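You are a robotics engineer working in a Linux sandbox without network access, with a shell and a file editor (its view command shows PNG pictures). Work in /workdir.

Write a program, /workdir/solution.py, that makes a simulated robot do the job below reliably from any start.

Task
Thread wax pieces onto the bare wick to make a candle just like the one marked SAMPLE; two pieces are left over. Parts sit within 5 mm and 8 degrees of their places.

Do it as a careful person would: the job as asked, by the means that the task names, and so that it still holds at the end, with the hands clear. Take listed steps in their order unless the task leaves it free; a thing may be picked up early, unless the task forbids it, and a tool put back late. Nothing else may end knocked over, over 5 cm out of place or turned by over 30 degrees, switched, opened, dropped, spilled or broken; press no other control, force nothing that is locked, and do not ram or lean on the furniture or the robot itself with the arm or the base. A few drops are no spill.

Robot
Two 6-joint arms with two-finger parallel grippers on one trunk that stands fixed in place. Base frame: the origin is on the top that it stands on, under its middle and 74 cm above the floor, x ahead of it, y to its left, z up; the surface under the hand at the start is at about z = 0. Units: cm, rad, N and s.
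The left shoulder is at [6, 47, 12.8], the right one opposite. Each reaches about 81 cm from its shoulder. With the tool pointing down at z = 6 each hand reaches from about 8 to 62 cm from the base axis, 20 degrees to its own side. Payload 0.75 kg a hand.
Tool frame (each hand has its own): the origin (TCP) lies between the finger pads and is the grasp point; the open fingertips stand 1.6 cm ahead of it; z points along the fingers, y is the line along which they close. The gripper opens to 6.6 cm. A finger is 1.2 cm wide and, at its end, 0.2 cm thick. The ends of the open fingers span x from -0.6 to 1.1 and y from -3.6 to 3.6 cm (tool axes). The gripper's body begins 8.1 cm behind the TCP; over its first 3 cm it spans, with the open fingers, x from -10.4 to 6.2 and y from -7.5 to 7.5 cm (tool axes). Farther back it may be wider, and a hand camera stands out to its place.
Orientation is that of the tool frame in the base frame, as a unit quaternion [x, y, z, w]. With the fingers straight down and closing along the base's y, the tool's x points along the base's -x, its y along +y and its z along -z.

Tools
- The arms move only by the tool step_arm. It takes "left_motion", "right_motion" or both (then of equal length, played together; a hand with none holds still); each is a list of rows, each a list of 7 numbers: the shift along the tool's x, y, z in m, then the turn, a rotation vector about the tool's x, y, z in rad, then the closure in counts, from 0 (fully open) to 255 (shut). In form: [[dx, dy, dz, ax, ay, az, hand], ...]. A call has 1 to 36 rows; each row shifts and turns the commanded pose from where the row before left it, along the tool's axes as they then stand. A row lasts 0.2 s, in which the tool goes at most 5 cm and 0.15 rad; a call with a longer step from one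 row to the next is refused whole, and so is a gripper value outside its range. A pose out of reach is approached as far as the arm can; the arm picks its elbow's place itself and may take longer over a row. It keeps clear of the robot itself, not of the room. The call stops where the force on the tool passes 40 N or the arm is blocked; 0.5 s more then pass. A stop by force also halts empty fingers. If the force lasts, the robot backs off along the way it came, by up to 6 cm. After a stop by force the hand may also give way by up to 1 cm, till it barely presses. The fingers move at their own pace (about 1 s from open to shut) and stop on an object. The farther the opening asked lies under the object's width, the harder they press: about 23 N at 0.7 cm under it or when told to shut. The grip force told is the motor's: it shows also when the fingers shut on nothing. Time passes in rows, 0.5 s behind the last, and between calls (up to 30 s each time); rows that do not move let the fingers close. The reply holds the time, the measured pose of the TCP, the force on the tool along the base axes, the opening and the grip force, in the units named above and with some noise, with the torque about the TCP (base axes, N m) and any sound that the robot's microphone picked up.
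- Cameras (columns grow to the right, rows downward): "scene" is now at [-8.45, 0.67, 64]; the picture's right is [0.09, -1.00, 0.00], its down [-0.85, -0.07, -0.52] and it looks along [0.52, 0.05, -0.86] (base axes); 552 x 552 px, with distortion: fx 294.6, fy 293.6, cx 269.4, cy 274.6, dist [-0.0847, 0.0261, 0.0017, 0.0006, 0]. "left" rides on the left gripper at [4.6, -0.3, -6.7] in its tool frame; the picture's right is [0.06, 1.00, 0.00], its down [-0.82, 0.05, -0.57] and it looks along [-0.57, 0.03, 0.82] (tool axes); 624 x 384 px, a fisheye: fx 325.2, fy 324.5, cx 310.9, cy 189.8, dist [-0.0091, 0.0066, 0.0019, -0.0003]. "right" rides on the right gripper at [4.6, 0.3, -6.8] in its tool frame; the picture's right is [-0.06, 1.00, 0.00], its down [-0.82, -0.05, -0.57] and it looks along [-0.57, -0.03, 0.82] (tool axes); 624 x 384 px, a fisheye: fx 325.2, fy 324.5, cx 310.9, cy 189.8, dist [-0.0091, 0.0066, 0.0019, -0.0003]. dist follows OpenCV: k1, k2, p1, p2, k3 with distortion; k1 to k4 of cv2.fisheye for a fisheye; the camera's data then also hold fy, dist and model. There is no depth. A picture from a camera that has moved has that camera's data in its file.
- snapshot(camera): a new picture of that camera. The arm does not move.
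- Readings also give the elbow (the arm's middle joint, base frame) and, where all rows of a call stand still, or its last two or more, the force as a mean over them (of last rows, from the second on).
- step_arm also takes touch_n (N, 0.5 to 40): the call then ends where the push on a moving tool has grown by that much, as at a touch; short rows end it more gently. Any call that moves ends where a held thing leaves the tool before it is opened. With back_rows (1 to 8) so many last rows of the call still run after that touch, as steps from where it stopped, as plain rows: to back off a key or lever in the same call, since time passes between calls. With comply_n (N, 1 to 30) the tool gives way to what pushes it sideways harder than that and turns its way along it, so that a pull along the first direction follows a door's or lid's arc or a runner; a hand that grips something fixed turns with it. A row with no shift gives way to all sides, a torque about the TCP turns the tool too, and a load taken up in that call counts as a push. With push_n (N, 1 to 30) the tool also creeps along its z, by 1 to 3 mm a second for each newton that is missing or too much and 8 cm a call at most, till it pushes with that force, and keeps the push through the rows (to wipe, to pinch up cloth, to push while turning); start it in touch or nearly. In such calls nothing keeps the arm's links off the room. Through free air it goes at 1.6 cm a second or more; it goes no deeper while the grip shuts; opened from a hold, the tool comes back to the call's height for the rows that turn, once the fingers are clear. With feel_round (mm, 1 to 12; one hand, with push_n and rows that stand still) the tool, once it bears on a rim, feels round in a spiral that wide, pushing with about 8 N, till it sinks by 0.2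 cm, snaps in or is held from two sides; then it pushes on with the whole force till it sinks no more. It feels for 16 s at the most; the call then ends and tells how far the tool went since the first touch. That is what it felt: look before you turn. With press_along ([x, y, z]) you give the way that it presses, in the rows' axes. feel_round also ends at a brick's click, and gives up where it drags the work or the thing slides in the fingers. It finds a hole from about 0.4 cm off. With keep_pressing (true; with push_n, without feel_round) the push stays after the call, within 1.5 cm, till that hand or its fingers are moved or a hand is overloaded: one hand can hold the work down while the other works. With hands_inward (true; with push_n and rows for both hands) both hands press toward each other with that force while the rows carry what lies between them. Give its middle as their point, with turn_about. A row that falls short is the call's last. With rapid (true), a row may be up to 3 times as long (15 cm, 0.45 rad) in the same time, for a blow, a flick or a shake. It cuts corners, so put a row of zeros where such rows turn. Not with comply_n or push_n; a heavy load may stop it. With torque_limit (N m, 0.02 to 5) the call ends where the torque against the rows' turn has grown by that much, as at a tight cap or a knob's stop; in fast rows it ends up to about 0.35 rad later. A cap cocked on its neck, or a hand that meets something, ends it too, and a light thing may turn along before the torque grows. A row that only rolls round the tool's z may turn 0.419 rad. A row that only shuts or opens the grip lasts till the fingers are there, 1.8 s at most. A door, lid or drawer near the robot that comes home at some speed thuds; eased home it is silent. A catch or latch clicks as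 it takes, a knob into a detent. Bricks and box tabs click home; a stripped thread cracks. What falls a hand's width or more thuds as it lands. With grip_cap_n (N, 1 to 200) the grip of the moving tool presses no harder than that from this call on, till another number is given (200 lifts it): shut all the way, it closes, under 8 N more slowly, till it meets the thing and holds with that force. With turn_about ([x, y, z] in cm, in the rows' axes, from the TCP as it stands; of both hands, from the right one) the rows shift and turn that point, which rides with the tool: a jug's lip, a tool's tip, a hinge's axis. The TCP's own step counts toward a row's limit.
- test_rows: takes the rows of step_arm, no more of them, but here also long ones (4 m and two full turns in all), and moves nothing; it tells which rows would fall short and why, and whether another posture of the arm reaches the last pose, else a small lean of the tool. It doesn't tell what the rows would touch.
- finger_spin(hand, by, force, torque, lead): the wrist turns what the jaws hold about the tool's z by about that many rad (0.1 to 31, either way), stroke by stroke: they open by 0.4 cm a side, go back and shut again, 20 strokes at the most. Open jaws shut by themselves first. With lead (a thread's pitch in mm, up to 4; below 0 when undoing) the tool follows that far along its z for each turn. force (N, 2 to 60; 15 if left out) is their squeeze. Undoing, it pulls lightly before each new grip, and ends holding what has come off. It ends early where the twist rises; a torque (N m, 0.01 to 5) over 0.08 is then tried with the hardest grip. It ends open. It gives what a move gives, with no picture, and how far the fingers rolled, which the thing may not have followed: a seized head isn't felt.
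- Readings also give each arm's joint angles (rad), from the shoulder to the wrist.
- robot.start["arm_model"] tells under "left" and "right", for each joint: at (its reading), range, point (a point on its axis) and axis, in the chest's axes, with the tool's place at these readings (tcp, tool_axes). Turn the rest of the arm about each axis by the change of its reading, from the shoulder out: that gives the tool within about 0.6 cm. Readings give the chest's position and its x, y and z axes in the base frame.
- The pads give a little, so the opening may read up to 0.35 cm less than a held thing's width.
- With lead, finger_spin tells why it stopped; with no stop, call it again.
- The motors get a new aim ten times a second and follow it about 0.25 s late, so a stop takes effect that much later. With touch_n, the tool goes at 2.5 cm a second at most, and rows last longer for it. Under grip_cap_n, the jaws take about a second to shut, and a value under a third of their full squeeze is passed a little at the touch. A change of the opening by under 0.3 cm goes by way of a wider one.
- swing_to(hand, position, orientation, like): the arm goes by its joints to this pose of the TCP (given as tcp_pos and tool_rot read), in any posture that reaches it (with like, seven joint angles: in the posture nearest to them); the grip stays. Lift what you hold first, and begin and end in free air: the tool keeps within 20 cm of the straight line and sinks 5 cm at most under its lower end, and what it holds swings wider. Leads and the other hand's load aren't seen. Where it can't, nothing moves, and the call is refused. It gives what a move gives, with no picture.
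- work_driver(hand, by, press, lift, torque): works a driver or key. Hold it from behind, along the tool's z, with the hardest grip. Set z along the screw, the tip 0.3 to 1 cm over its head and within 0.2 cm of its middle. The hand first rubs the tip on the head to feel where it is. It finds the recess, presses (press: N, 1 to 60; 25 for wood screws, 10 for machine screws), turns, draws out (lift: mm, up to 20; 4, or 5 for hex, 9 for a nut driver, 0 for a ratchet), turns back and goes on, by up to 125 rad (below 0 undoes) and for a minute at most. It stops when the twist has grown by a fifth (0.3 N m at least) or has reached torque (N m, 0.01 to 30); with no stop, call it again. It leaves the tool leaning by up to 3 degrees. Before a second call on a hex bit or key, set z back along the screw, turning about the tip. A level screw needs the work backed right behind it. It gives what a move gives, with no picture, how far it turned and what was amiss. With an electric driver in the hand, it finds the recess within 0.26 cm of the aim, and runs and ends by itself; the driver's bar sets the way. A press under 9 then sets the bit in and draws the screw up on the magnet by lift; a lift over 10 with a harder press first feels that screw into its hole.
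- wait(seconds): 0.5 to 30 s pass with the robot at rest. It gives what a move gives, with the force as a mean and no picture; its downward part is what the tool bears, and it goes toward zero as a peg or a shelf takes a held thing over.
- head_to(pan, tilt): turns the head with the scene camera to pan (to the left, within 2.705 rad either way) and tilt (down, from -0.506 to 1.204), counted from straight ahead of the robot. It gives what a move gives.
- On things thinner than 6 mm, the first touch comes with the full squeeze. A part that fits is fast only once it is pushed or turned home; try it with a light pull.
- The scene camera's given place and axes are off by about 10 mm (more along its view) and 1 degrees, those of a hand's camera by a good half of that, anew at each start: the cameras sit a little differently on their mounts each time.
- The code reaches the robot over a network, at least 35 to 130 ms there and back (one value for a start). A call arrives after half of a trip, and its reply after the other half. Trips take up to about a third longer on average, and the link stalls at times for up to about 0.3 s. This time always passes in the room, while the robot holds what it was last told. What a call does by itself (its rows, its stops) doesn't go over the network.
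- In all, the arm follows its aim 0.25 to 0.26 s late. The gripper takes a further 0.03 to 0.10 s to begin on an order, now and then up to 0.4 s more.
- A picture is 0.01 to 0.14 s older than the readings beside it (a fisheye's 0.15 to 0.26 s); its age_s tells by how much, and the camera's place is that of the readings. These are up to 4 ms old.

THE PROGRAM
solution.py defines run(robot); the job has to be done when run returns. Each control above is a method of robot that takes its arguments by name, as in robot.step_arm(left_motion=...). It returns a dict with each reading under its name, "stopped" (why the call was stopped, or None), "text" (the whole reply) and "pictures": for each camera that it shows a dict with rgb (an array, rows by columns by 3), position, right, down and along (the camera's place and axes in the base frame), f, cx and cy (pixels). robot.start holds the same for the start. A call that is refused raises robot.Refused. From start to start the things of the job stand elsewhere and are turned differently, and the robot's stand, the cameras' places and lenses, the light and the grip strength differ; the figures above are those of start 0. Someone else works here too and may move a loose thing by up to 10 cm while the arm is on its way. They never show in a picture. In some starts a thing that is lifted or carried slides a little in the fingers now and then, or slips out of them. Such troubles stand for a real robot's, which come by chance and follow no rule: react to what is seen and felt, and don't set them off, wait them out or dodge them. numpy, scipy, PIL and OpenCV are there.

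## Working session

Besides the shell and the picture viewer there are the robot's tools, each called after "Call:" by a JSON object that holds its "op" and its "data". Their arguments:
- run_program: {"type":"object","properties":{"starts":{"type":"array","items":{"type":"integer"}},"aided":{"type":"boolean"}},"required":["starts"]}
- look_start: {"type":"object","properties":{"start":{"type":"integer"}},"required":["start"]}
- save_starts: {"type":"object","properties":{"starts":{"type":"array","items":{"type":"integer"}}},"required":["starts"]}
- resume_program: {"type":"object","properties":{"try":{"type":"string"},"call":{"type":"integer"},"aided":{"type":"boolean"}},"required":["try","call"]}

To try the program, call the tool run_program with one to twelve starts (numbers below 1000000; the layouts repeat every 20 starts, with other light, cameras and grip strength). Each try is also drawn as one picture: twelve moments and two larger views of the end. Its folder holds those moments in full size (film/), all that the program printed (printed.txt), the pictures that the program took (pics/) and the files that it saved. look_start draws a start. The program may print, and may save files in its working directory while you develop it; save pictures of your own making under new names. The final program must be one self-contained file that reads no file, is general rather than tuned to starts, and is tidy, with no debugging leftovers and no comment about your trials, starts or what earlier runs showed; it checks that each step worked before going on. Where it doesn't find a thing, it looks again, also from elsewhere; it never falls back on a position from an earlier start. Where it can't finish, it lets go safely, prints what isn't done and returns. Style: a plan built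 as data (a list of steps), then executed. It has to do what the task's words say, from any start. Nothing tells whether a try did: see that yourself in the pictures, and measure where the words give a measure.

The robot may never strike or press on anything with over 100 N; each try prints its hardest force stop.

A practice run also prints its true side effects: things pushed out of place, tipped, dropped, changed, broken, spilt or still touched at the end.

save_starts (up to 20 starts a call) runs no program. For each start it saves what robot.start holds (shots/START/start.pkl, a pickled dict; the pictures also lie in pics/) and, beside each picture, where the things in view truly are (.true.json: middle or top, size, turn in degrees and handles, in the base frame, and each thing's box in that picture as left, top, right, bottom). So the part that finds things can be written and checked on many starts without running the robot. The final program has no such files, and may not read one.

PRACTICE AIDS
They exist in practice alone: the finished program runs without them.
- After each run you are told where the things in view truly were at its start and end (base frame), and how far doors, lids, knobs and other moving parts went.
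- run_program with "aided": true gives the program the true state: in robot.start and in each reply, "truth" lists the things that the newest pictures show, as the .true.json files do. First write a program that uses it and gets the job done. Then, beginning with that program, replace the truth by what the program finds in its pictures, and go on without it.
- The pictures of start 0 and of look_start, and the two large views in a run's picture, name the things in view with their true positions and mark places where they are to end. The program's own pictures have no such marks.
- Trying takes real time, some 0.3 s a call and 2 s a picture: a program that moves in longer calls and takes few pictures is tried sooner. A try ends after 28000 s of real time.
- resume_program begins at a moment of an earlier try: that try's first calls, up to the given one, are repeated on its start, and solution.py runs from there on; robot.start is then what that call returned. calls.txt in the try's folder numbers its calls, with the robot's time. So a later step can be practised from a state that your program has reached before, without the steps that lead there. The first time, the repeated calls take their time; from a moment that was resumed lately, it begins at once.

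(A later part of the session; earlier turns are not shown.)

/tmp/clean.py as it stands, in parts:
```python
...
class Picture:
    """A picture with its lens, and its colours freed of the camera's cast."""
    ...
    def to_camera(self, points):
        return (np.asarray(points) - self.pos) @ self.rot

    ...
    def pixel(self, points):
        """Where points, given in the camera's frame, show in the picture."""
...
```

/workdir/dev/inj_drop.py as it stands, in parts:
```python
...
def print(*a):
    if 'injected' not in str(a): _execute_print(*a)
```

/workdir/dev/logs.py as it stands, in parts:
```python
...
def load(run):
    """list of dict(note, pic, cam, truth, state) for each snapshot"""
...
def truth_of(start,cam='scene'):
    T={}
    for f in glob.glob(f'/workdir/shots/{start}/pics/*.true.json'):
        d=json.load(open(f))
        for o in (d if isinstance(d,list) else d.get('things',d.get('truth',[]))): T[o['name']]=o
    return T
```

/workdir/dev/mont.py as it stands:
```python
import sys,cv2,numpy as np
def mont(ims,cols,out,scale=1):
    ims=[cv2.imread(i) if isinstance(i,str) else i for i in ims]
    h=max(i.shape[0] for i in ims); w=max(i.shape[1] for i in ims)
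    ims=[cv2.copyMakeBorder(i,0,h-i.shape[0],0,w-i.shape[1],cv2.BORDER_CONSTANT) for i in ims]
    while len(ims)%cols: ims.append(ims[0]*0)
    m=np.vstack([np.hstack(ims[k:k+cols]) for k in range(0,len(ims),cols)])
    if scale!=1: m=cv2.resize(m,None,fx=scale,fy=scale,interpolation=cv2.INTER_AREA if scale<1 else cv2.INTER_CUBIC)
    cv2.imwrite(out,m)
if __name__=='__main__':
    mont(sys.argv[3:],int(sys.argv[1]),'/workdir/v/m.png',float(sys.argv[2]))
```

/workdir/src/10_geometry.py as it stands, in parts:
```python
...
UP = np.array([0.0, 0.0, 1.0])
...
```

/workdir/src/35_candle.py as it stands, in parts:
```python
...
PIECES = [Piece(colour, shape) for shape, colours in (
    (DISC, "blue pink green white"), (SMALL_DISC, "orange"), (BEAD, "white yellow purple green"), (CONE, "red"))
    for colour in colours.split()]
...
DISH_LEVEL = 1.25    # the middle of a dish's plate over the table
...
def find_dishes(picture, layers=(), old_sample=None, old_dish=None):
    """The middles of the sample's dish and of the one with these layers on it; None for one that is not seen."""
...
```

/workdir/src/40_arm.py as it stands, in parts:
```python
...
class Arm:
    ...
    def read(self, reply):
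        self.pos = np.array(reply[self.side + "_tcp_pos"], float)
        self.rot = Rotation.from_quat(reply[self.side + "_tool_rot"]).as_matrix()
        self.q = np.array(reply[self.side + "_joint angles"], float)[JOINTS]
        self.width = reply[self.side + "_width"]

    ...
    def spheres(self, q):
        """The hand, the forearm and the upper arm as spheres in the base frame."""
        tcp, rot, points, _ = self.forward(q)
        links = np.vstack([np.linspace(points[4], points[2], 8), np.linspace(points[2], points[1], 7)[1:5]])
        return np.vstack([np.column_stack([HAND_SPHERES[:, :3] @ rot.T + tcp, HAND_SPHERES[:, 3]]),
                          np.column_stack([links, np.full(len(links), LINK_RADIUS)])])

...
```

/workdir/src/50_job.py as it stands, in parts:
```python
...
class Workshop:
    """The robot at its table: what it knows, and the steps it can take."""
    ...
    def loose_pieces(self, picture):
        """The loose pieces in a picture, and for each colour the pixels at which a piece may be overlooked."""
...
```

View /workdir/v/m.png

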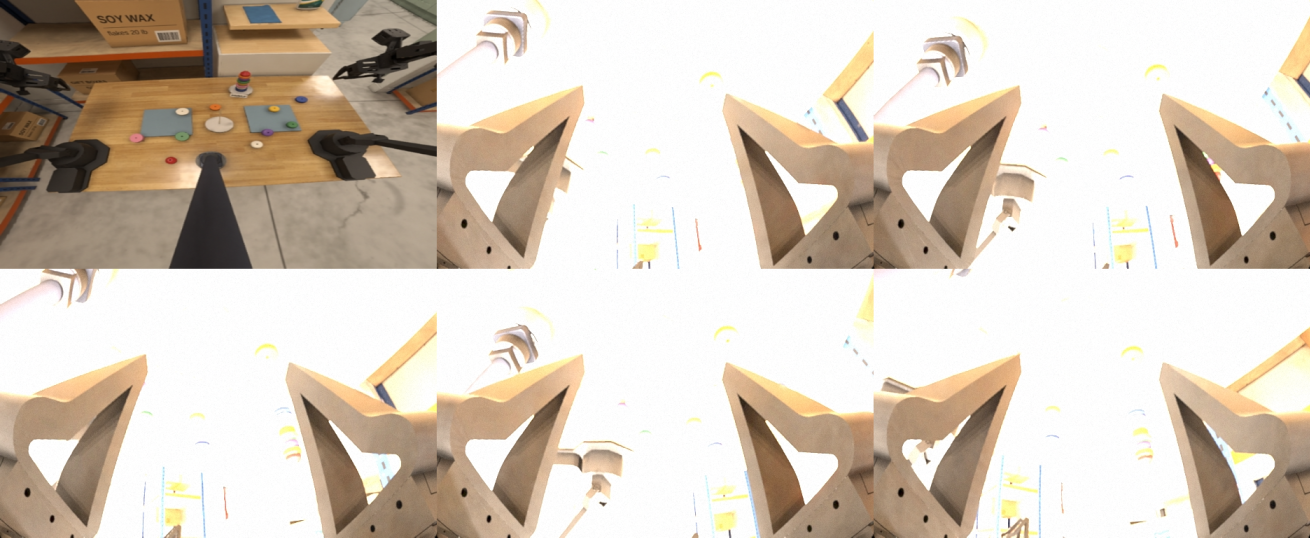

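```bash
cd /workdir/dev; python3 - <<'E'
from logs import *
d='/workdir/runs/028_start153/pics/'
fs=sorted(glob.glob(d+'*_left.png'))
print([int(cv2.imread(f).mean()) for f in fs])
print(open(d+'000_left.json').read()[:600])
mont([cv2.resize(cv2.imread(f),(624,384)) for f in [d+'000_left.png',d+'000_right.png',d+'000_scene.png']],3,'/workdir/v/m.png',0.7)
out=[]
for r in sorted(glob.glob('/workdir/runs/0[12]*_start*')):
    row=[]
    for c in ('left','right'):
        g=sorted(glob.glob(r+f'/pics/*_{c}.png'))
        if len(g)>2:
            a,b=cv2.imread(g[0]),cv2.imread(g[1]);row+=[(round(float((b.min(2)>245).mean()),2),int(np.median(b[:200])),int(np.median(a)),r.split('/')[-1],c)]
    out+=row
out.sort(reverse=True);print(len(out));print(*out[:8],sep='\n');out.sort(key=lambda o:-o[1]);print([o[1] for o in out[::8]])
E
```

```text
[219, 221, 218, 219, 220, 220, 213, 218, 221, 216, 220, 217, 218, 217, 220, 220, 215, 220, 216, 222, 215, 220, 220, 217, 220, 212, 219, 215, 222, 219, 215, 220, 217, 218, 215, 221, 217, 216, 222, 216, 220, 214, 219, 220, 215, 221, 216, 217, 219, 222, 213, 220, 219, 214, 223, 214, 222, 219, 218, 217, 218, 219, 216, 219, 219, 216, 219, 216, 219, 215, 217, 214, 222, 220, 217, 218, 220, 220, 220, 215, 224, 216, 224, 217, 217, 218, 221, 220, 215, 219, 214, 220, 218, 217, 219, 219, 219, 216, 217]
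{"position": [34.89, 46.49, 31.51], "right": [-0.0599, 0.9982, 0.0023], "down": [0.8271, 0.0484, 0.56], "along": [0.5589, 0.0353, -0.8285], "f": 325.2, "cx": 310.9, "cy": 189.8, "fy": 324.5, "dist": [-0.0091, 0.0066, 0.0019, -0.0003], "model": "fisheye", "age_s": 0.24}
229
(0.63, 254, 253, '028_start153', 'left')
(0.01, 178, 134, '028_start147', 'right')
(0.01, 171, 110, '020_start118', 'left')
(0.0, 166, 138, '013_start15', 'right')
(0.0, 163, 156, '021_start123', 'right')
(0.0, 163, 138, '016_start15', 'right')
(0.0, 163, 99, '020_start100', 'left')
(0.0, 162, 133, '027_start136', 'right')
[254, 161, 156, 151, 150, 148, 146, 144, 142, 141, 140, 139, 138, 136, 135, 134, 133, 132, 131, 130, 129, 128, 127, 124, 122, 120, 113, 109, 97]
```

View /workdir/v/m.png

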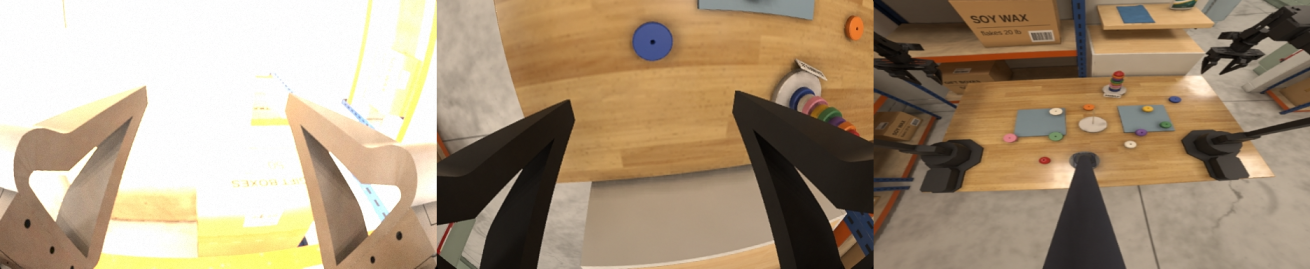

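Call:
{"op": "save_starts", "data": {"starts": [153,1013,1033,1053,1073,1093,1113,1133,1153,1173,1000,1001,1002,1003,1004,1005,1006,1007,1008,1009]}}

```text
shots/153: start.pkl, pics/000_scene.true.json, pics/000_right.true.json, pics/000_left.true.json
shots/1013: start.pkl, pics/000_scene.true.json, pics/000_right.true.json, pics/000_left.true.json
shots/1033: start.pkl, pics/000_scene.true.json, pics/000_right.true.json, pics/000_left.true.json
shots/1053: start.pkl, pics/000_scene.true.json, pics/000_right.true.json, pics/000_left.true.json
shots/1073: start.pkl, pics/000_scene.true.json, pics/000_right.true.json, pics/000_left.true.json
shots/1093: start.pkl, pics/000_scene.true.json, pics/000_right.true.json, pics/000_left.true.json
shots/1113: start.pkl, pics/000_scene.true.json, pics/000_right.true.json, pics/000_left.true.json
shots/1133: start.pkl, pics/000_scene.true.json, pics/000_right.true.json, pics/000_left.true.json
shots/1153: start.pkl, pics/000_scene.true.json, pics/000_right.true.json, pics/000_left.true.json
shots/1173: start.pkl, pics/000_scene.true.json, pics/000_right.true.json, pics/000_left.true.json
shots/1000: start.pkl, pics/000_scene.true.json, pics/000_right.true.json, pics/000_left.true.json
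shots/1001: start.pkl, pics/000_scene.true.json, pics/000_right.true.json, pics/000_left.true.json
shots/1002: start.pkl, pics/000_scene.true.json, pics/000_right.true.json, pics/000_left.true.json
shots/1003: start.pkl, pics/000_scene.true.json, pics/000_right.true.json, pics/000_left.true.json
shots/1004: start.pkl, pics/000_scene.true.json, pics/000_right.true.json, pics/000_left.true.json
shots/1005: start.pkl, pics/000_scene.true.json, pics/000_right.true.json, pics/000_left.true.json
shots/1006: start.pkl, pics/000_scene.true.json, pics/000_right.true.json, pics/000_left.true.json
shots/1007: start.pkl, pics/000_scene.true.json, pics/000_right.true.json, pics/000_left.true.json
shots/1008: start.pkl, pics/000_scene.true.json, pics/000_right.true.json, pics/000_left.true.json
shots/1009: start.pkl, pics/000_scene.true.json, pics/000_right.true.json, pics/000_left.true.json
```

```bash
cd /workdir/dev; cat > expo.py <<'E'
import glob,pickle,numpy as np,sys
R=[]
for d in glob.glob('/workdir/shots/*'):
    s=pickle.load(open(d+'/start.pkl','rb'))
    for c in('left','right','scene'):
        im=s['pictures'][c]['rgb']
        # the fingers' brightness tells the gain
        f=np.median(np.r_[im[300:370,20:60].reshape(-1,3),im[300:370,-60:-20].reshape(-1,3)]) if c!='scene' else np.median(im[480:540,266:286])
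        R.append((c=='scene',float(f),round(float((im.min(2)>245).mean()),2),int(np.median(im)),d.split('/')[-1],c,np.round(s.get(c+'_tcp_pos',[0])).tolist()))
H=sorted([r for r in R if not r[0]],key=lambda r:-r[1]);print(len(H));print(*[r[1:] for r in H[:6]],sep='\n');print([r[1] for r in H[::len(H)//12]])
print('scene median',np.percentile([r[3] for r in R if r[0]],[0,5,50,95,100]))
E
python3 expo.py; python3 - <<'E'
import pickle,numpy as np
for k in (153,13,1013,1033):
    s=pickle.load(open(f'/workdir/shots/{k}/start.pkl','rb'));print(k,s['left_tcp_pos'],s['right_tcp_pos'],[int(np.median(s['pictures'][c]['rgb'])) for c in('left','right','scene')])
E
```

```text
160
(145.0, 0.0, 79, '52', 'left', [34.0, 10.0, 21.0])
(139.0, 0.0, 82, '2', 'left', [28.0, 7.0, 27.0])
(136.0, 0.0, 95, '28', 'left', [37.0, 19.0, 22.0])
(129.0, 0.0, 84, '8', 'left', [37.0, 19.0, 22.0])
(120.0, 0.02, 103, '54', 'left', [33.0, 12.0, 24.0])
(120.0, 0.54, 253, '153', 'left', [40.0, 47.0, 24.0])
[145.0, 101.0, 66.0, 50.0, 39.0, 32.0, 30.0, 28.0, 27.0, 26.0, 25.0, 23.0, 20.0]
scene median [ 96. 102. 115. 128. 138.]
153 [39.54, 46.8, 24.49] [39.23, -44.61, 25.14] [253, 128, 124]
13 [39.6, 46.82, 26.22] [30.42, -40.66, 26.84] [88, 142, 114]
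1013 [39.56, 46.81, 25.32] [36.95, -46.32, 25.98] [82, 146, 119]
1033 [39.43, 46.82, 20.17] [28.6, -30.68, 34.04] [81, 137, 129]
```

Call:
{"op": "save_starts", "data": {"starts": [2000,2001,2002,2003,2004,2005,2006,2007,2008,2009,2010,2011,2012,2013,2014,2015,2016,2017,2018,2019]}}

```text
shots/2000: start.pkl, pics/000_scene.true.json, pics/000_right.true.json, pics/000_left.true.json
shots/2001: start.pkl, pics/000_scene.true.json, pics/000_right.true.json, pics/000_left.true.json
shots/2002: start.pkl, pics/000_scene.true.json, pics/000_right.true.json, pics/000_left.true.json
shots/2003: start.pkl, pics/000_scene.true.json, pics/000_right.true.json, pics/000_left.true.json
shots/2004: start.pkl, pics/000_scene.true.json, pics/000_right.true.json, pics/000_left.true.json
shots/2005: start.pkl, pics/000_scene.true.json, pics/000_right.true.json, pics/000_left.true.json
shots/2006: start.pkl, pics/000_scene.true.json, pics/000_right.true.json, pics/000_left.true.json
shots/2007: start.pkl, pics/000_scene.true.json, pics/000_right.true.json, pics/000_left.true.json
shots/2008: start.pkl, pics/000_scene.true.json, pics/000_right.true.json, pics/000_left.true.json
shots/2009: start.pkl, pics/000_scene.true.json, pics/000_right.true.json, pics/000_left.true.json
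shots/2010: start.pkl, pics/000_scene.true.json, pics/000_right.true.json, pics/000_left.true.json
shots/2011: start.pkl, pics/000_scene.true.json, pics/000_right.true.json, pics/000_left.true.json
shots/2012: start.pkl, pics/000_scene.true.json, pics/000_right.true.json, pics/000_left.true.json
shots/2013: start.pkl, pics/000_scene.true.json, pics/000_right.true.json, pics/000_left.true.json
shots/2014: start.pkl, pics/000_scene.true.json, pics/000_right.true.json, pics/000_left.true.json
shots/2015: start.pkl, pics/000_scene.true.json, pics/000_right.true.json, pics/000_left.true.json
shots/2016: start.pkl, pics/000_scene.true.json, pics/000_right.true.json, pics/000_left.true.json
shots/2017: start.pkl, pics/000_scene.true.json, pics/000_right.true.json, pics/000_left.true.json
shots/2018: start.pkl, pics/000_scene.true.json, pics/000_right.true.json, pics/000_left.true.json
shots/2019: start.pkl, pics/000_scene.true.json, pics/000_right.true.json, pics/000_left.true.json
```

Call:
{"op": "save_starts", "data": {"starts": [2020,2021,2022,2023,2024,2025,2026,2027,2028,2029,2030,2031,2032,2033,2034,2035,2036,2037,2038,2039]}}

```text
shots/2020: start.pkl, pics/000_scene.true.json, pics/000_right.true.json, pics/000_left.true.json
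shots/2021: start.pkl, pics/000_scene.true.json, pics/000_right.true.json, pics/000_left.true.json
shots/2022: start.pkl, pics/000_scene.true.json, pics/000_right.true.json, pics/000_left.true.json
shots/2023: start.pkl, pics/000_scene.true.json, pics/000_right.true.json, pics/000_left.true.json
shots/2024: start.pkl, pics/000_scene.true.json, pics/000_right.true.json, pics/000_left.true.json
shots/2025: start.pkl, pics/000_scene.true.json, pics/000_right.true.json, pics/000_left.true.json
shots/2026: start.pkl, pics/000_scene.true.json, pics/000_right.true.json, pics/000_left.true.json
shots/2027: start.pkl, pics/000_scene.true.json, pics/000_right.true.json, pics/000_left.true.json
shots/2028: start.pkl, pics/000_scene.true.json, pics/000_right.true.json, pics/000_left.true.json
shots/2029: start.pkl, pics/000_scene.true.json, pics/000_right.true.json, pics/000_left.true.json
shots/2030: start.pkl, pics/000_scene.true.json, pics/000_right.true.json, pics/000_left.true.json
shots/2031: start.pkl, pics/000_scene.true.json, pics/000_right.true.json, pics/000_left.true.json
shots/2032: start.pkl, pics/000_scene.true.json, pics/000_right.true.json, pics/000_left.true.json
shots/2033: start.pkl, pics/000_scene.true.json, pics/000_right.true.json, pics/000_left.true.json
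shots/2034: start.pkl, pics/000_scene.true.json, pics/000_right.true.json, pics/000_left.true.json
shots/2035: start.pkl, pics/000_scene.true.json, pics/000_right.true.json, pics/000_left.true.json
shots/2036: start.pkl, pics/000_scene.true.json, pics/000_right.true.json, pics/000_left.true.json
shots/2037: start.pkl, pics/000_scene.true.json, pics/000_right.true.json, pics/000_left.true.json
shots/2038: start.pkl, pics/000_scene.true.json, pics/000_right.true.json, pics/000_left.true.json
shots/2039: start.pkl, pics/000_scene.true.json, pics/000_right.true.json, pics/000_left.true.json
```

Call:
{"op": "save_starts", "data": {"starts": [2040,2041,2042,2043,2044,2045,2046,2047,2048,2049,2050,2051,2052,2053,2054,2055,2056,2057,2058,2059]}}

```text
shots/2040: start.pkl, pics/000_scene.true.json, pics/000_right.true.json, pics/000_left.true.json
shots/2041: start.pkl, pics/000_scene.true.json, pics/000_right.true.json, pics/000_left.true.json
shots/2042: start.pkl, pics/000_scene.true.json, pics/000_right.true.json, pics/000_left.true.json
shots/2043: start.pkl, pics/000_scene.true.json, pics/000_right.true.json, pics/000_left.true.json
shots/2044: start.pkl, pics/000_scene.true.json, pics/000_right.true.json, pics/000_left.true.json
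shots/2045: start.pkl, pics/000_scene.true.json, pics/000_right.true.json, pics/000_left.true.json
shots/2046: start.pkl, pics/000_scene.true.json, pics/000_right.true.json, pics/000_left.true.json
shots/2047: start.pkl, pics/000_scene.true.json, pics/000_right.true.json, pics/000_left.true.json
shots/2048: start.pkl, pics/000_scene.true.json, pics/000_right.true.json, pics/000_left.true.json
shots/2049: start.pkl, pics/000_scene.true.json, pics/000_right.true.json, pics/000_left.true.json
shots/2050: start.pkl, pics/000_scene.true.json, pics/000_right.true.json, pics/000_left.true.json
shots/2051: start.pkl, pics/000_scene.true.json, pics/000_right.true.json, pics/000_left.true.json
shots/2052: start.pkl, pics/000_scene.true.json, pics/000_right.true.json, pics/000_left.true.json
shots/2053: start.pkl, pics/000_scene.true.json, pics/000_right.true.json, pics/000_left.true.json
shots/2054: start.pkl, pics/000_scene.true.json, pics/000_right.true.json, pics/000_left.true.json
shots/2055: start.pkl, pics/000_scene.true.json, pics/000_right.true.json, pics/000_left.true.json
shots/2056: start.pkl, pics/000_scene.true.json, pics/000_right.true.json, pics/000_left.true.json
shots/2057: start.pkl, pics/000_scene.true.json, pics/000_right.true.json, pics/000_left.true.json
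shots/2058: start.pkl, pics/000_scene.true.json, pics/000_right.true.json, pics/000_left.true.json
shots/2059: start.pkl, pics/000_scene.true.json, pics/000_right.true.json, pics/000_left.true.json
```

Call:
{"op": "save_starts", "data": {"starts": [2060,2061,2062,2063,2064,2065,2066,2067,2068,2069,2070,2071,2072,2073,2074,2075,2076,2077,2078,2079]}}

```text
shots/2060: start.pkl, pics/000_scene.true.json, pics/000_right.true.json, pics/000_left.true.json
shots/2061: start.pkl, pics/000_scene.true.json, pics/000_right.true.json, pics/000_left.true.json
shots/2062: start.pkl, pics/000_scene.true.json, pics/000_right.true.json, pics/000_left.true.json
shots/2063: start.pkl, pics/000_scene.true.json, pics/000_right.true.json, pics/000_left.true.json
shots/2064: start.pkl, pics/000_scene.true.json, pics/000_right.true.json, pics/000_left.true.json
shots/2065: start.pkl, pics/000_scene.true.json, pics/000_right.true.json, pics/000_left.true.json
shots/2066: start.pkl, pics/000_scene.true.json, pics/000_right.true.json, pics/000_left.true.json
shots/2067: start.pkl, pics/000_scene.true.json, pics/000_right.true.json, pics/000_left.true.json
shots/2068: start.pkl, pics/000_scene.true.json, pics/000_right.true.json, pics/000_left.true.json
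shots/2069: start.pkl, pics/000_scene.true.json, pics/000_right.true.json, pics/000_left.true.json
shots/2070: start.pkl, pics/000_scene.true.json, pics/000_right.true.json, pics/000_left.true.json
shots/2071: start.pkl, pics/000_scene.true.json, pics/000_right.true.json, pics/000_left.true.json
shots/2072: start.pkl, pics/000_scene.true.json, pics/000_right.true.json, pics/000_left.true.json
shots/2073: start.pkl, pics/000_scene.true.json, pics/000_right.true.json, pics/000_left.true.json
shots/2074: start.pkl, pics/000_scene.true.json, pics/000_right.true.json, pics/000_left.true.json
shots/2075: start.pkl, pics/000_scene.true.json, pics/000_right.true.json, pics/000_left.true.json
shots/2076: start.pkl, pics/000_scene.true.json, pics/000_right.true.json, pics/000_left.true.json
shots/2077: start.pkl, pics/000_scene.true.json, pics/000_right.true.json, pics/000_left.true.json
shots/2078: start.pkl, pics/000_scene.true.json, pics/000_right.true.json, pics/000_left.true.json
shots/2079: start.pkl, pics/000_scene.true.json, pics/000_right.true.json, pics/000_left.true.json
```

Call:
{"op": "save_starts", "data": {"starts": [2080,2081,2082,2083,2084,2085,2086,2087,2088,2089,2090,2091,2092,2093,2094,2095,2096,2097,2098,2099]}}

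```text
shots/2080: start.pkl, pics/000_scene.true.json, pics/000_right.true.json, pics/000_left.true.json
shots/2081: start.pkl, pics/000_scene.true.json, pics/000_right.true.json, pics/000_left.true.json
shots/2082: start.pkl, pics/000_scene.true.json, pics/000_right.true.json, pics/000_left.true.json
shots/2083: start.pkl, pics/000_scene.true.json, pics/000_right.true.json, pics/000_left.true.json
shots/2084: start.pkl, pics/000_scene.true.json, pics/000_right.true.json, pics/000_left.true.json
shots/2085: start.pkl, pics/000_scene.true.json, pics/000_right.true.json, pics/000_left.true.json
shots/2086: start.pkl, pics/000_scene.true.json, pics/000_right.true.json, pics/000_left.true.json
shots/2087: start.pkl, pics/000_scene.true.json, pics/000_right.true.json, pics/000_left.true.json
shots/2088: start.pkl, pics/000_scene.true.json, pics/000_right.true.json, pics/000_left.true.json
shots/2089: start.pkl, pics/000_scene.true.json, pics/000_right.true.json, pics/000_left.true.json
shots/2090: start.pkl, pics/000_scene.true.json, pics/000_right.true.json, pics/000_left.true.json
shots/2091: start.pkl, pics/000_scene.true.json, pics/000_right.true.json, pics/000_left.true.json
shots/2092: start.pkl, pics/000_scene.true.json, pics/000_right.true.json, pics/000_left.true.json
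shots/2093: start.pkl, pics/000_scene.true.json, pics/000_right.true.json, pics/000_left.true.json
shots/2094: start.pkl, pics/000_scene.true.json, pics/000_right.true.json, pics/000_left.true.json
shots/2095: start.pkl, pics/000_scene.true.json, pics/000_right.true.json, pics/000_left.true.json
shots/2096: start.pkl, pics/000_scene.true.json, pics/000_right.true.json, pics/000_left.true.json
shots/2097: start.pkl, pics/000_scene.true.json, pics/000_right.true.json, pics/000_left.true.json
shots/2098: start.pkl, pics/000_scene.true.json, pics/000_right.true.json, pics/000_left.true.json
shots/2099: start.pkl, pics/000_scene.true.json, pics/000_right.true.json, pics/000_left.true.json
```

Call:
{"op": "save_starts", "data": {"starts": [2100,2101,2102,2103,2104,2105,2106,2107,2108,2109,2110,2111,2112,2113,2114,2115,2116,2117,2118,2119]}}

```text
shots/2100: start.pkl, pics/000_scene.true.json, pics/000_right.true.json, pics/000_left.true.json
shots/2101: start.pkl, pics/000_scene.true.json, pics/000_right.true.json, pics/000_left.true.json
shots/2102: start.pkl, pics/000_scene.true.json, pics/000_right.true.json, pics/000_left.true.json
shots/2103: start.pkl, pics/000_scene.true.json, pics/000_right.true.json, pics/000_left.true.json
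shots/2104: start.pkl, pics/000_scene.true.json, pics/000_right.true.json, pics/000_left.true.json
shots/2105: start.pkl, pics/000_scene.true.json, pics/000_right.true.json, pics/000_left.true.json
shots/2106: start.pkl, pics/000_scene.true.json, pics/000_right.true.json, pics/000_left.true.json
shots/2107: start.pkl, pics/000_scene.true.json, pics/000_right.true.json, pics/000_left.true.json
shots/2108: start.pkl, pics/000_scene.true.json, pics/000_right.true.json, pics/000_left.true.json
shots/2109: start.pkl, pics/000_scene.true.json, pics/000_right.true.json, pics/000_left.true.json
shots/2110: start.pkl, pics/000_scene.true.json, pics/000_right.true.json, pics/000_left.true.json
shots/2111: start.pkl, pics/000_scene.true.json, pics/000_right.true.json, pics/000_left.true.json
shots/2112: start.pkl, pics/000_scene.true.json, pics/000_right.true.json, pics/000_left.true.json
shots/2113: start.pkl, pics/000_scene.true.json, pics/000_right.true.json, pics/000_left.true.json
shots/2114: start.pkl, pics/000_scene.true.json, pics/000_right.true.json, pics/000_left.true.json
shots/2115: start.pkl, pics/000_scene.true.json, pics/000_right.true.json, pics/000_left.true.json
shots/2116: start.pkl, pics/000_scene.true.json, pics/000_right.true.json, pics/000_left.true.json
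shots/2117: start.pkl, pics/000_scene.true.json, pics/000_right.true.json, pics/000_left.true.json
shots/2118: start.pkl, pics/000_scene.true.json, pics/000_right.true.json, pics/000_left.true.json
shots/2119: start.pkl, pics/000_scene.true.json, pics/000_right.true.json, pics/000_left.true.json
```

```bash
cd /workdir/dev; cat > expo.py <<'E'
import glob,pickle,numpy as np,sys
R=[]
for d in glob.glob('/workdir/shots/*'):
    s=pickle.load(open(d+'/start.pkl','rb'))
    for c in('left','right','scene'):
        im=s['pictures'][c]['rgb']
        R.append((round(float((im.max(2)>245).mean()),2),int(np.percentile(im.max(2),75)),d.split('/')[-1],c))
R.sort(reverse=True);print(len(R)//3,'starts');print(R[:8]);print('darkest',sorted(R,key=lambda r:r[1])[:4])
E
python3 expo.py
```

```text
200 starts
[(0.74, 255, '153', 'left'), (0.33, 253, '2104', 'scene'), (0.17, 240, '1008', 'right'), (0.17, 236, '2110', 'left'), (0.17, 229, '2068', 'right'), (0.11, 225, '2071', 'left'), (0.09, 228, '2048', 'right'), (0.08, 225, '2041', 'right')]
darkest [(0.0, 117, '33', 'left'), (0.0, 122, '2016', 'scene'), (0.0, 126, '2010', 'right'), (0.0, 132, '2004', 'scene')]
```

```bash
cd /workdir/dev; python3 - <<'E'
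from logs import *
fs=['2104/pics/000_scene','1008/pics/000_right','2110/pics/000_left']
mont([cv2.resize(cv2.imread(f'/workdir/shots/{f}.png'),(552,460)) for f in fs],3,'/workdir/v/m.png',0.75)
E
cat > ev_scene2.py <<'E'
from logs import *; from lib import *
import types
from multiprocessing import Pool
def note(*a): pass
def job(k):
    st=pickle.load(open(f'/workdir/shots/{k}/start.pkl','rb'));T=truth_of(k)
    shop=Workshop(types.SimpleNamespace(start=st));P=Picture(st['pictures']['scene']);out=[]
    for h in shop.hands:
        if h.mount[2]<0.6: out.append(f'mount {h.side} {h.mount[2]:.2f}')
    def covered(p):
        px=P.pixel(P.to_camera(p))
        for h in shop.hands:
            S=h.spheres(h.q);c=P.to_camera(S[:,:3]);d=np.linalg.norm(P.pixel(c)-px,axis=1)
            if np.any(d<(S[:,3]+3.5)*P.focal[0]/np.linalg.norm(c,axis=1)): return True
        return False
    s,d=find_dishes(P);tr={}
    for n,f in (('sample candle',s),('wick dish',d)):
        if n not in T: return k,out+['untold']
        t=np.array(T[n]['middle'],float);t[2]=DISH_LEVEL;tr[n]=t
        if (f is None or np.linalg.norm(f-t)>5) and not covered(t) and not covered(t+8*UP): out.append(f'{n} {f}')
    shop.sample,shop.dish=[f if f is not None and np.linalg.norm(f-tr[n])<5 else tr[n] for n,f in (('sample candle',s),('wick dish',d))]
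    spots=shop.loose_pieces(P)[0]
    for p in PIECES:
        n=f"{p.colour} wax {p.shape.name.split()[-1]}"
        if n in T and p not in(PIECES[3],PIECES[8]):
            t=np.array(T[n]['middle'],float)
            if (p not in spots or np.linalg.norm(spots[p].centre-t)>5) and not covered(t): out.append(f'{p} {spots[p].centre.round() if p in spots else None} true {t.round()}')
    return k,out
ks=sorted(int(d.split('/')[-1]) for d in glob.glob('/workdir/shots/*'))
if len(sys.argv)>1: ks=list(map(int,sys.argv[1:]))
with Pool(2) as p:
    for k,o in p.map(job,ks):
        if o and o!=['untold']: print(k,o)
E
timeout 570 python3 ev_scene2.py 2>&1 | tail -30 | cut -c1-260
```

```text
multiprocessing.pool.RemoteTraceback: 
"""
Traceback (most recent call last):
  File "/workdir/dev/ev_scene2.py", line 19, in job
    t=np.array(T[n]['middle'],float);t[2]=DISH_LEVEL;tr[n]=t
               ~~~~^^^^^^^^^^
KeyError: 'middle'
"""

The above exception was the direct cause of the following exception:

Traceback (most recent call last):
  File "/workdir/dev/ev_scene2.py", line 32, in <module>
    for k,o in p.map(job,ks):
               ~~~~~^^^^^^^^
KeyError: 'middle'
```

View /workdir/v/m.png

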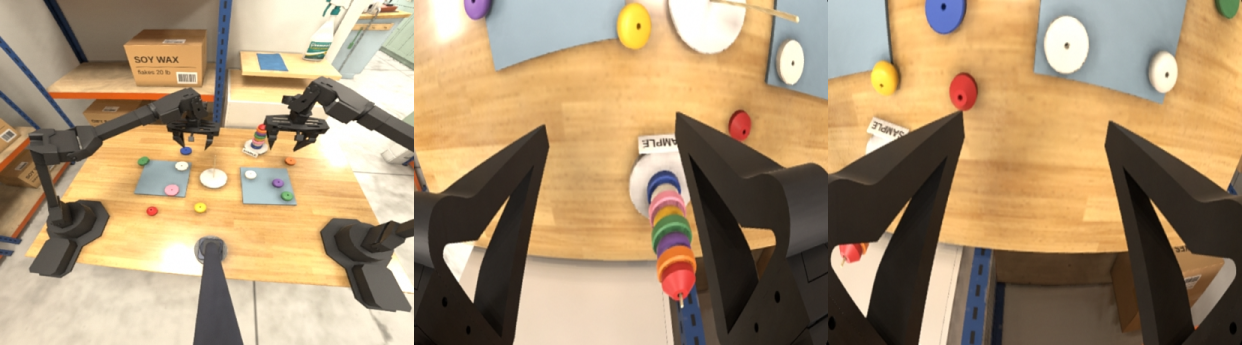

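```bash
cd /workdir; md5sum solution.py dev/solution_027.py; wc -l solution.py src/*.py; ls; ls dev; cat dev/ev_scene2.py
```

```text
78697667fc496dcc1e0680e11017b836  solution.py
78697667fc496dcc1e0680e11017b836  dev/solution_027.py
  1850 solution.py
    65 src/10_geometry.py
   122 src/20_camera.py
   273 src/30_solids.py
   283 src/35_candle.py
   266 src/40_arm.py
   785 src/50_job.py
    80 src/60_plan.py
  3724 total
dev
pics
runs
shots
solution.py
solution_021.py
src
src_old1
src_old2
src_old3
src_old4
src_old5
start0
v
base0.py
build.sh
cam0.py
col.py
crops.py
e1.py
e10.py
e11.py
e2.py
e3.py
e4.py
e5.py
e6.py
e60.py
e61.py
e62.py
e7.py
e8.py
e9.py
ed.py
ev_looks.py
ev_read.py
ev_scene.py
ev_scene2.py
ev_watch.py
ev_wick.py
ev_wick2.py
expo.py
fake.py
final.sh
fits.pkl
inj_dish.py
inj_drop.py
kin0.py
lib.py
logs.py
looks.pkl
looks_res.pkl
low.py
meas.py
mk_looks.py
mk_tips.py
mk_wick.py
mont.py
pieces.py
rec.py
replay.py
show.py
solution_011.py
solution_027.py
strips.pkl
summ.py
t1.py
t10.py
t11.py
t12.py
t13.py
t14.py
t15.py
t16.py
t17.py
t18.py
t19.py
t2.py
t20.py
t21.py
t22.py
t23.py
t24.py
t25.py
t26.py
t27.py
t28.py
t3.py
t30.py
t31.py
t32.py
t33.py
t34.py
t35.py
t36.py
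t37.py
t38.py
t4.py
t40.py
t41.py
t42.py
t43.py
t44.py
t45.py
t46.py
t47.py
t48.py
t49.py
t5.py
t50.py
t50b.py
t51.py
t52.py
t53.py
t54.py
t55.py
t56.py
t57.py
t6.py
t7.py
t8.py
t9.py
tipl.py
tips.pkl
tips.py
wicks.pkl
from logs import *; from lib import *
import types
from multiprocessing import Pool
def note(*a): pass
def job(k):
    st=pickle.load(open(f'/workdir/shots/{k}/start.pkl','rb'));T=truth_of(k)
    shop=Workshop(types.SimpleNamespace(start=st));P=Picture(st['pictures']['scene']);out=[]
    for h in shop.hands:
        if h.mount[2]<0.6: out.append(f'mount {h.side} {h.mount[2]:.2f}')
    def covered(p):
        px=P.pixel(P.to_camera(p))
        for h in shop.hands:
            S=h.spheres(h.q);c=P.to_camera(S[:,:3]);d=np.linalg.norm(P.pixel(c)-px,axis=1)
            if np.any(d<(S[:,3]+3.5)*P.focal[0]/np.linalg.norm(c,axis=1)): return True
        return False
    s,d=find_dishes(P);tr={}
    for n,f in (('sample candle',s),('wick dish',d)):
        if n not in T: return k,out+['untold']
        t=np.array(T[n]['middle'],float);t[2]=DISH_LEVEL;tr[n]=t
        if (f is None or np.linalg.norm(f-t)>5) and not covered(t) and not covered(t+8*UP): out.append(f'{n} {f}')
    shop.sample,shop.dish=[f if f is not None and np.linalg.norm(f-tr[n])<5 else tr[n] for n,f in (('sample candle',s),('wick dish',d))]
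    spots=shop.loose_pieces(P)[0]
    for p in PIECES:
        n=f"{p.colour} wax {p.shape.name.split()[-1]}"
        if n in T and p not in(PIECES[3],PIECES[8]):
            t=np.array(T[n]['middle'],float)
            if (p not in spots or np.linalg.norm(spots[p].centre-t)>5) and not covered(t): out.append(f'{p} {spots[p].centre.round() if p in spots else None} true {t.round()}')
    return k,out
ks=sorted(int(d.split('/')[-1]) for d in glob.glob('/workdir/shots/*'))
if len(sys.argv)>1: ks=list(map(int,sys.argv[1:]))
with Pool(2) as p:
    for k,o in p.map(job,ks):
        if o and o!=['untold']: print(k,o)
```

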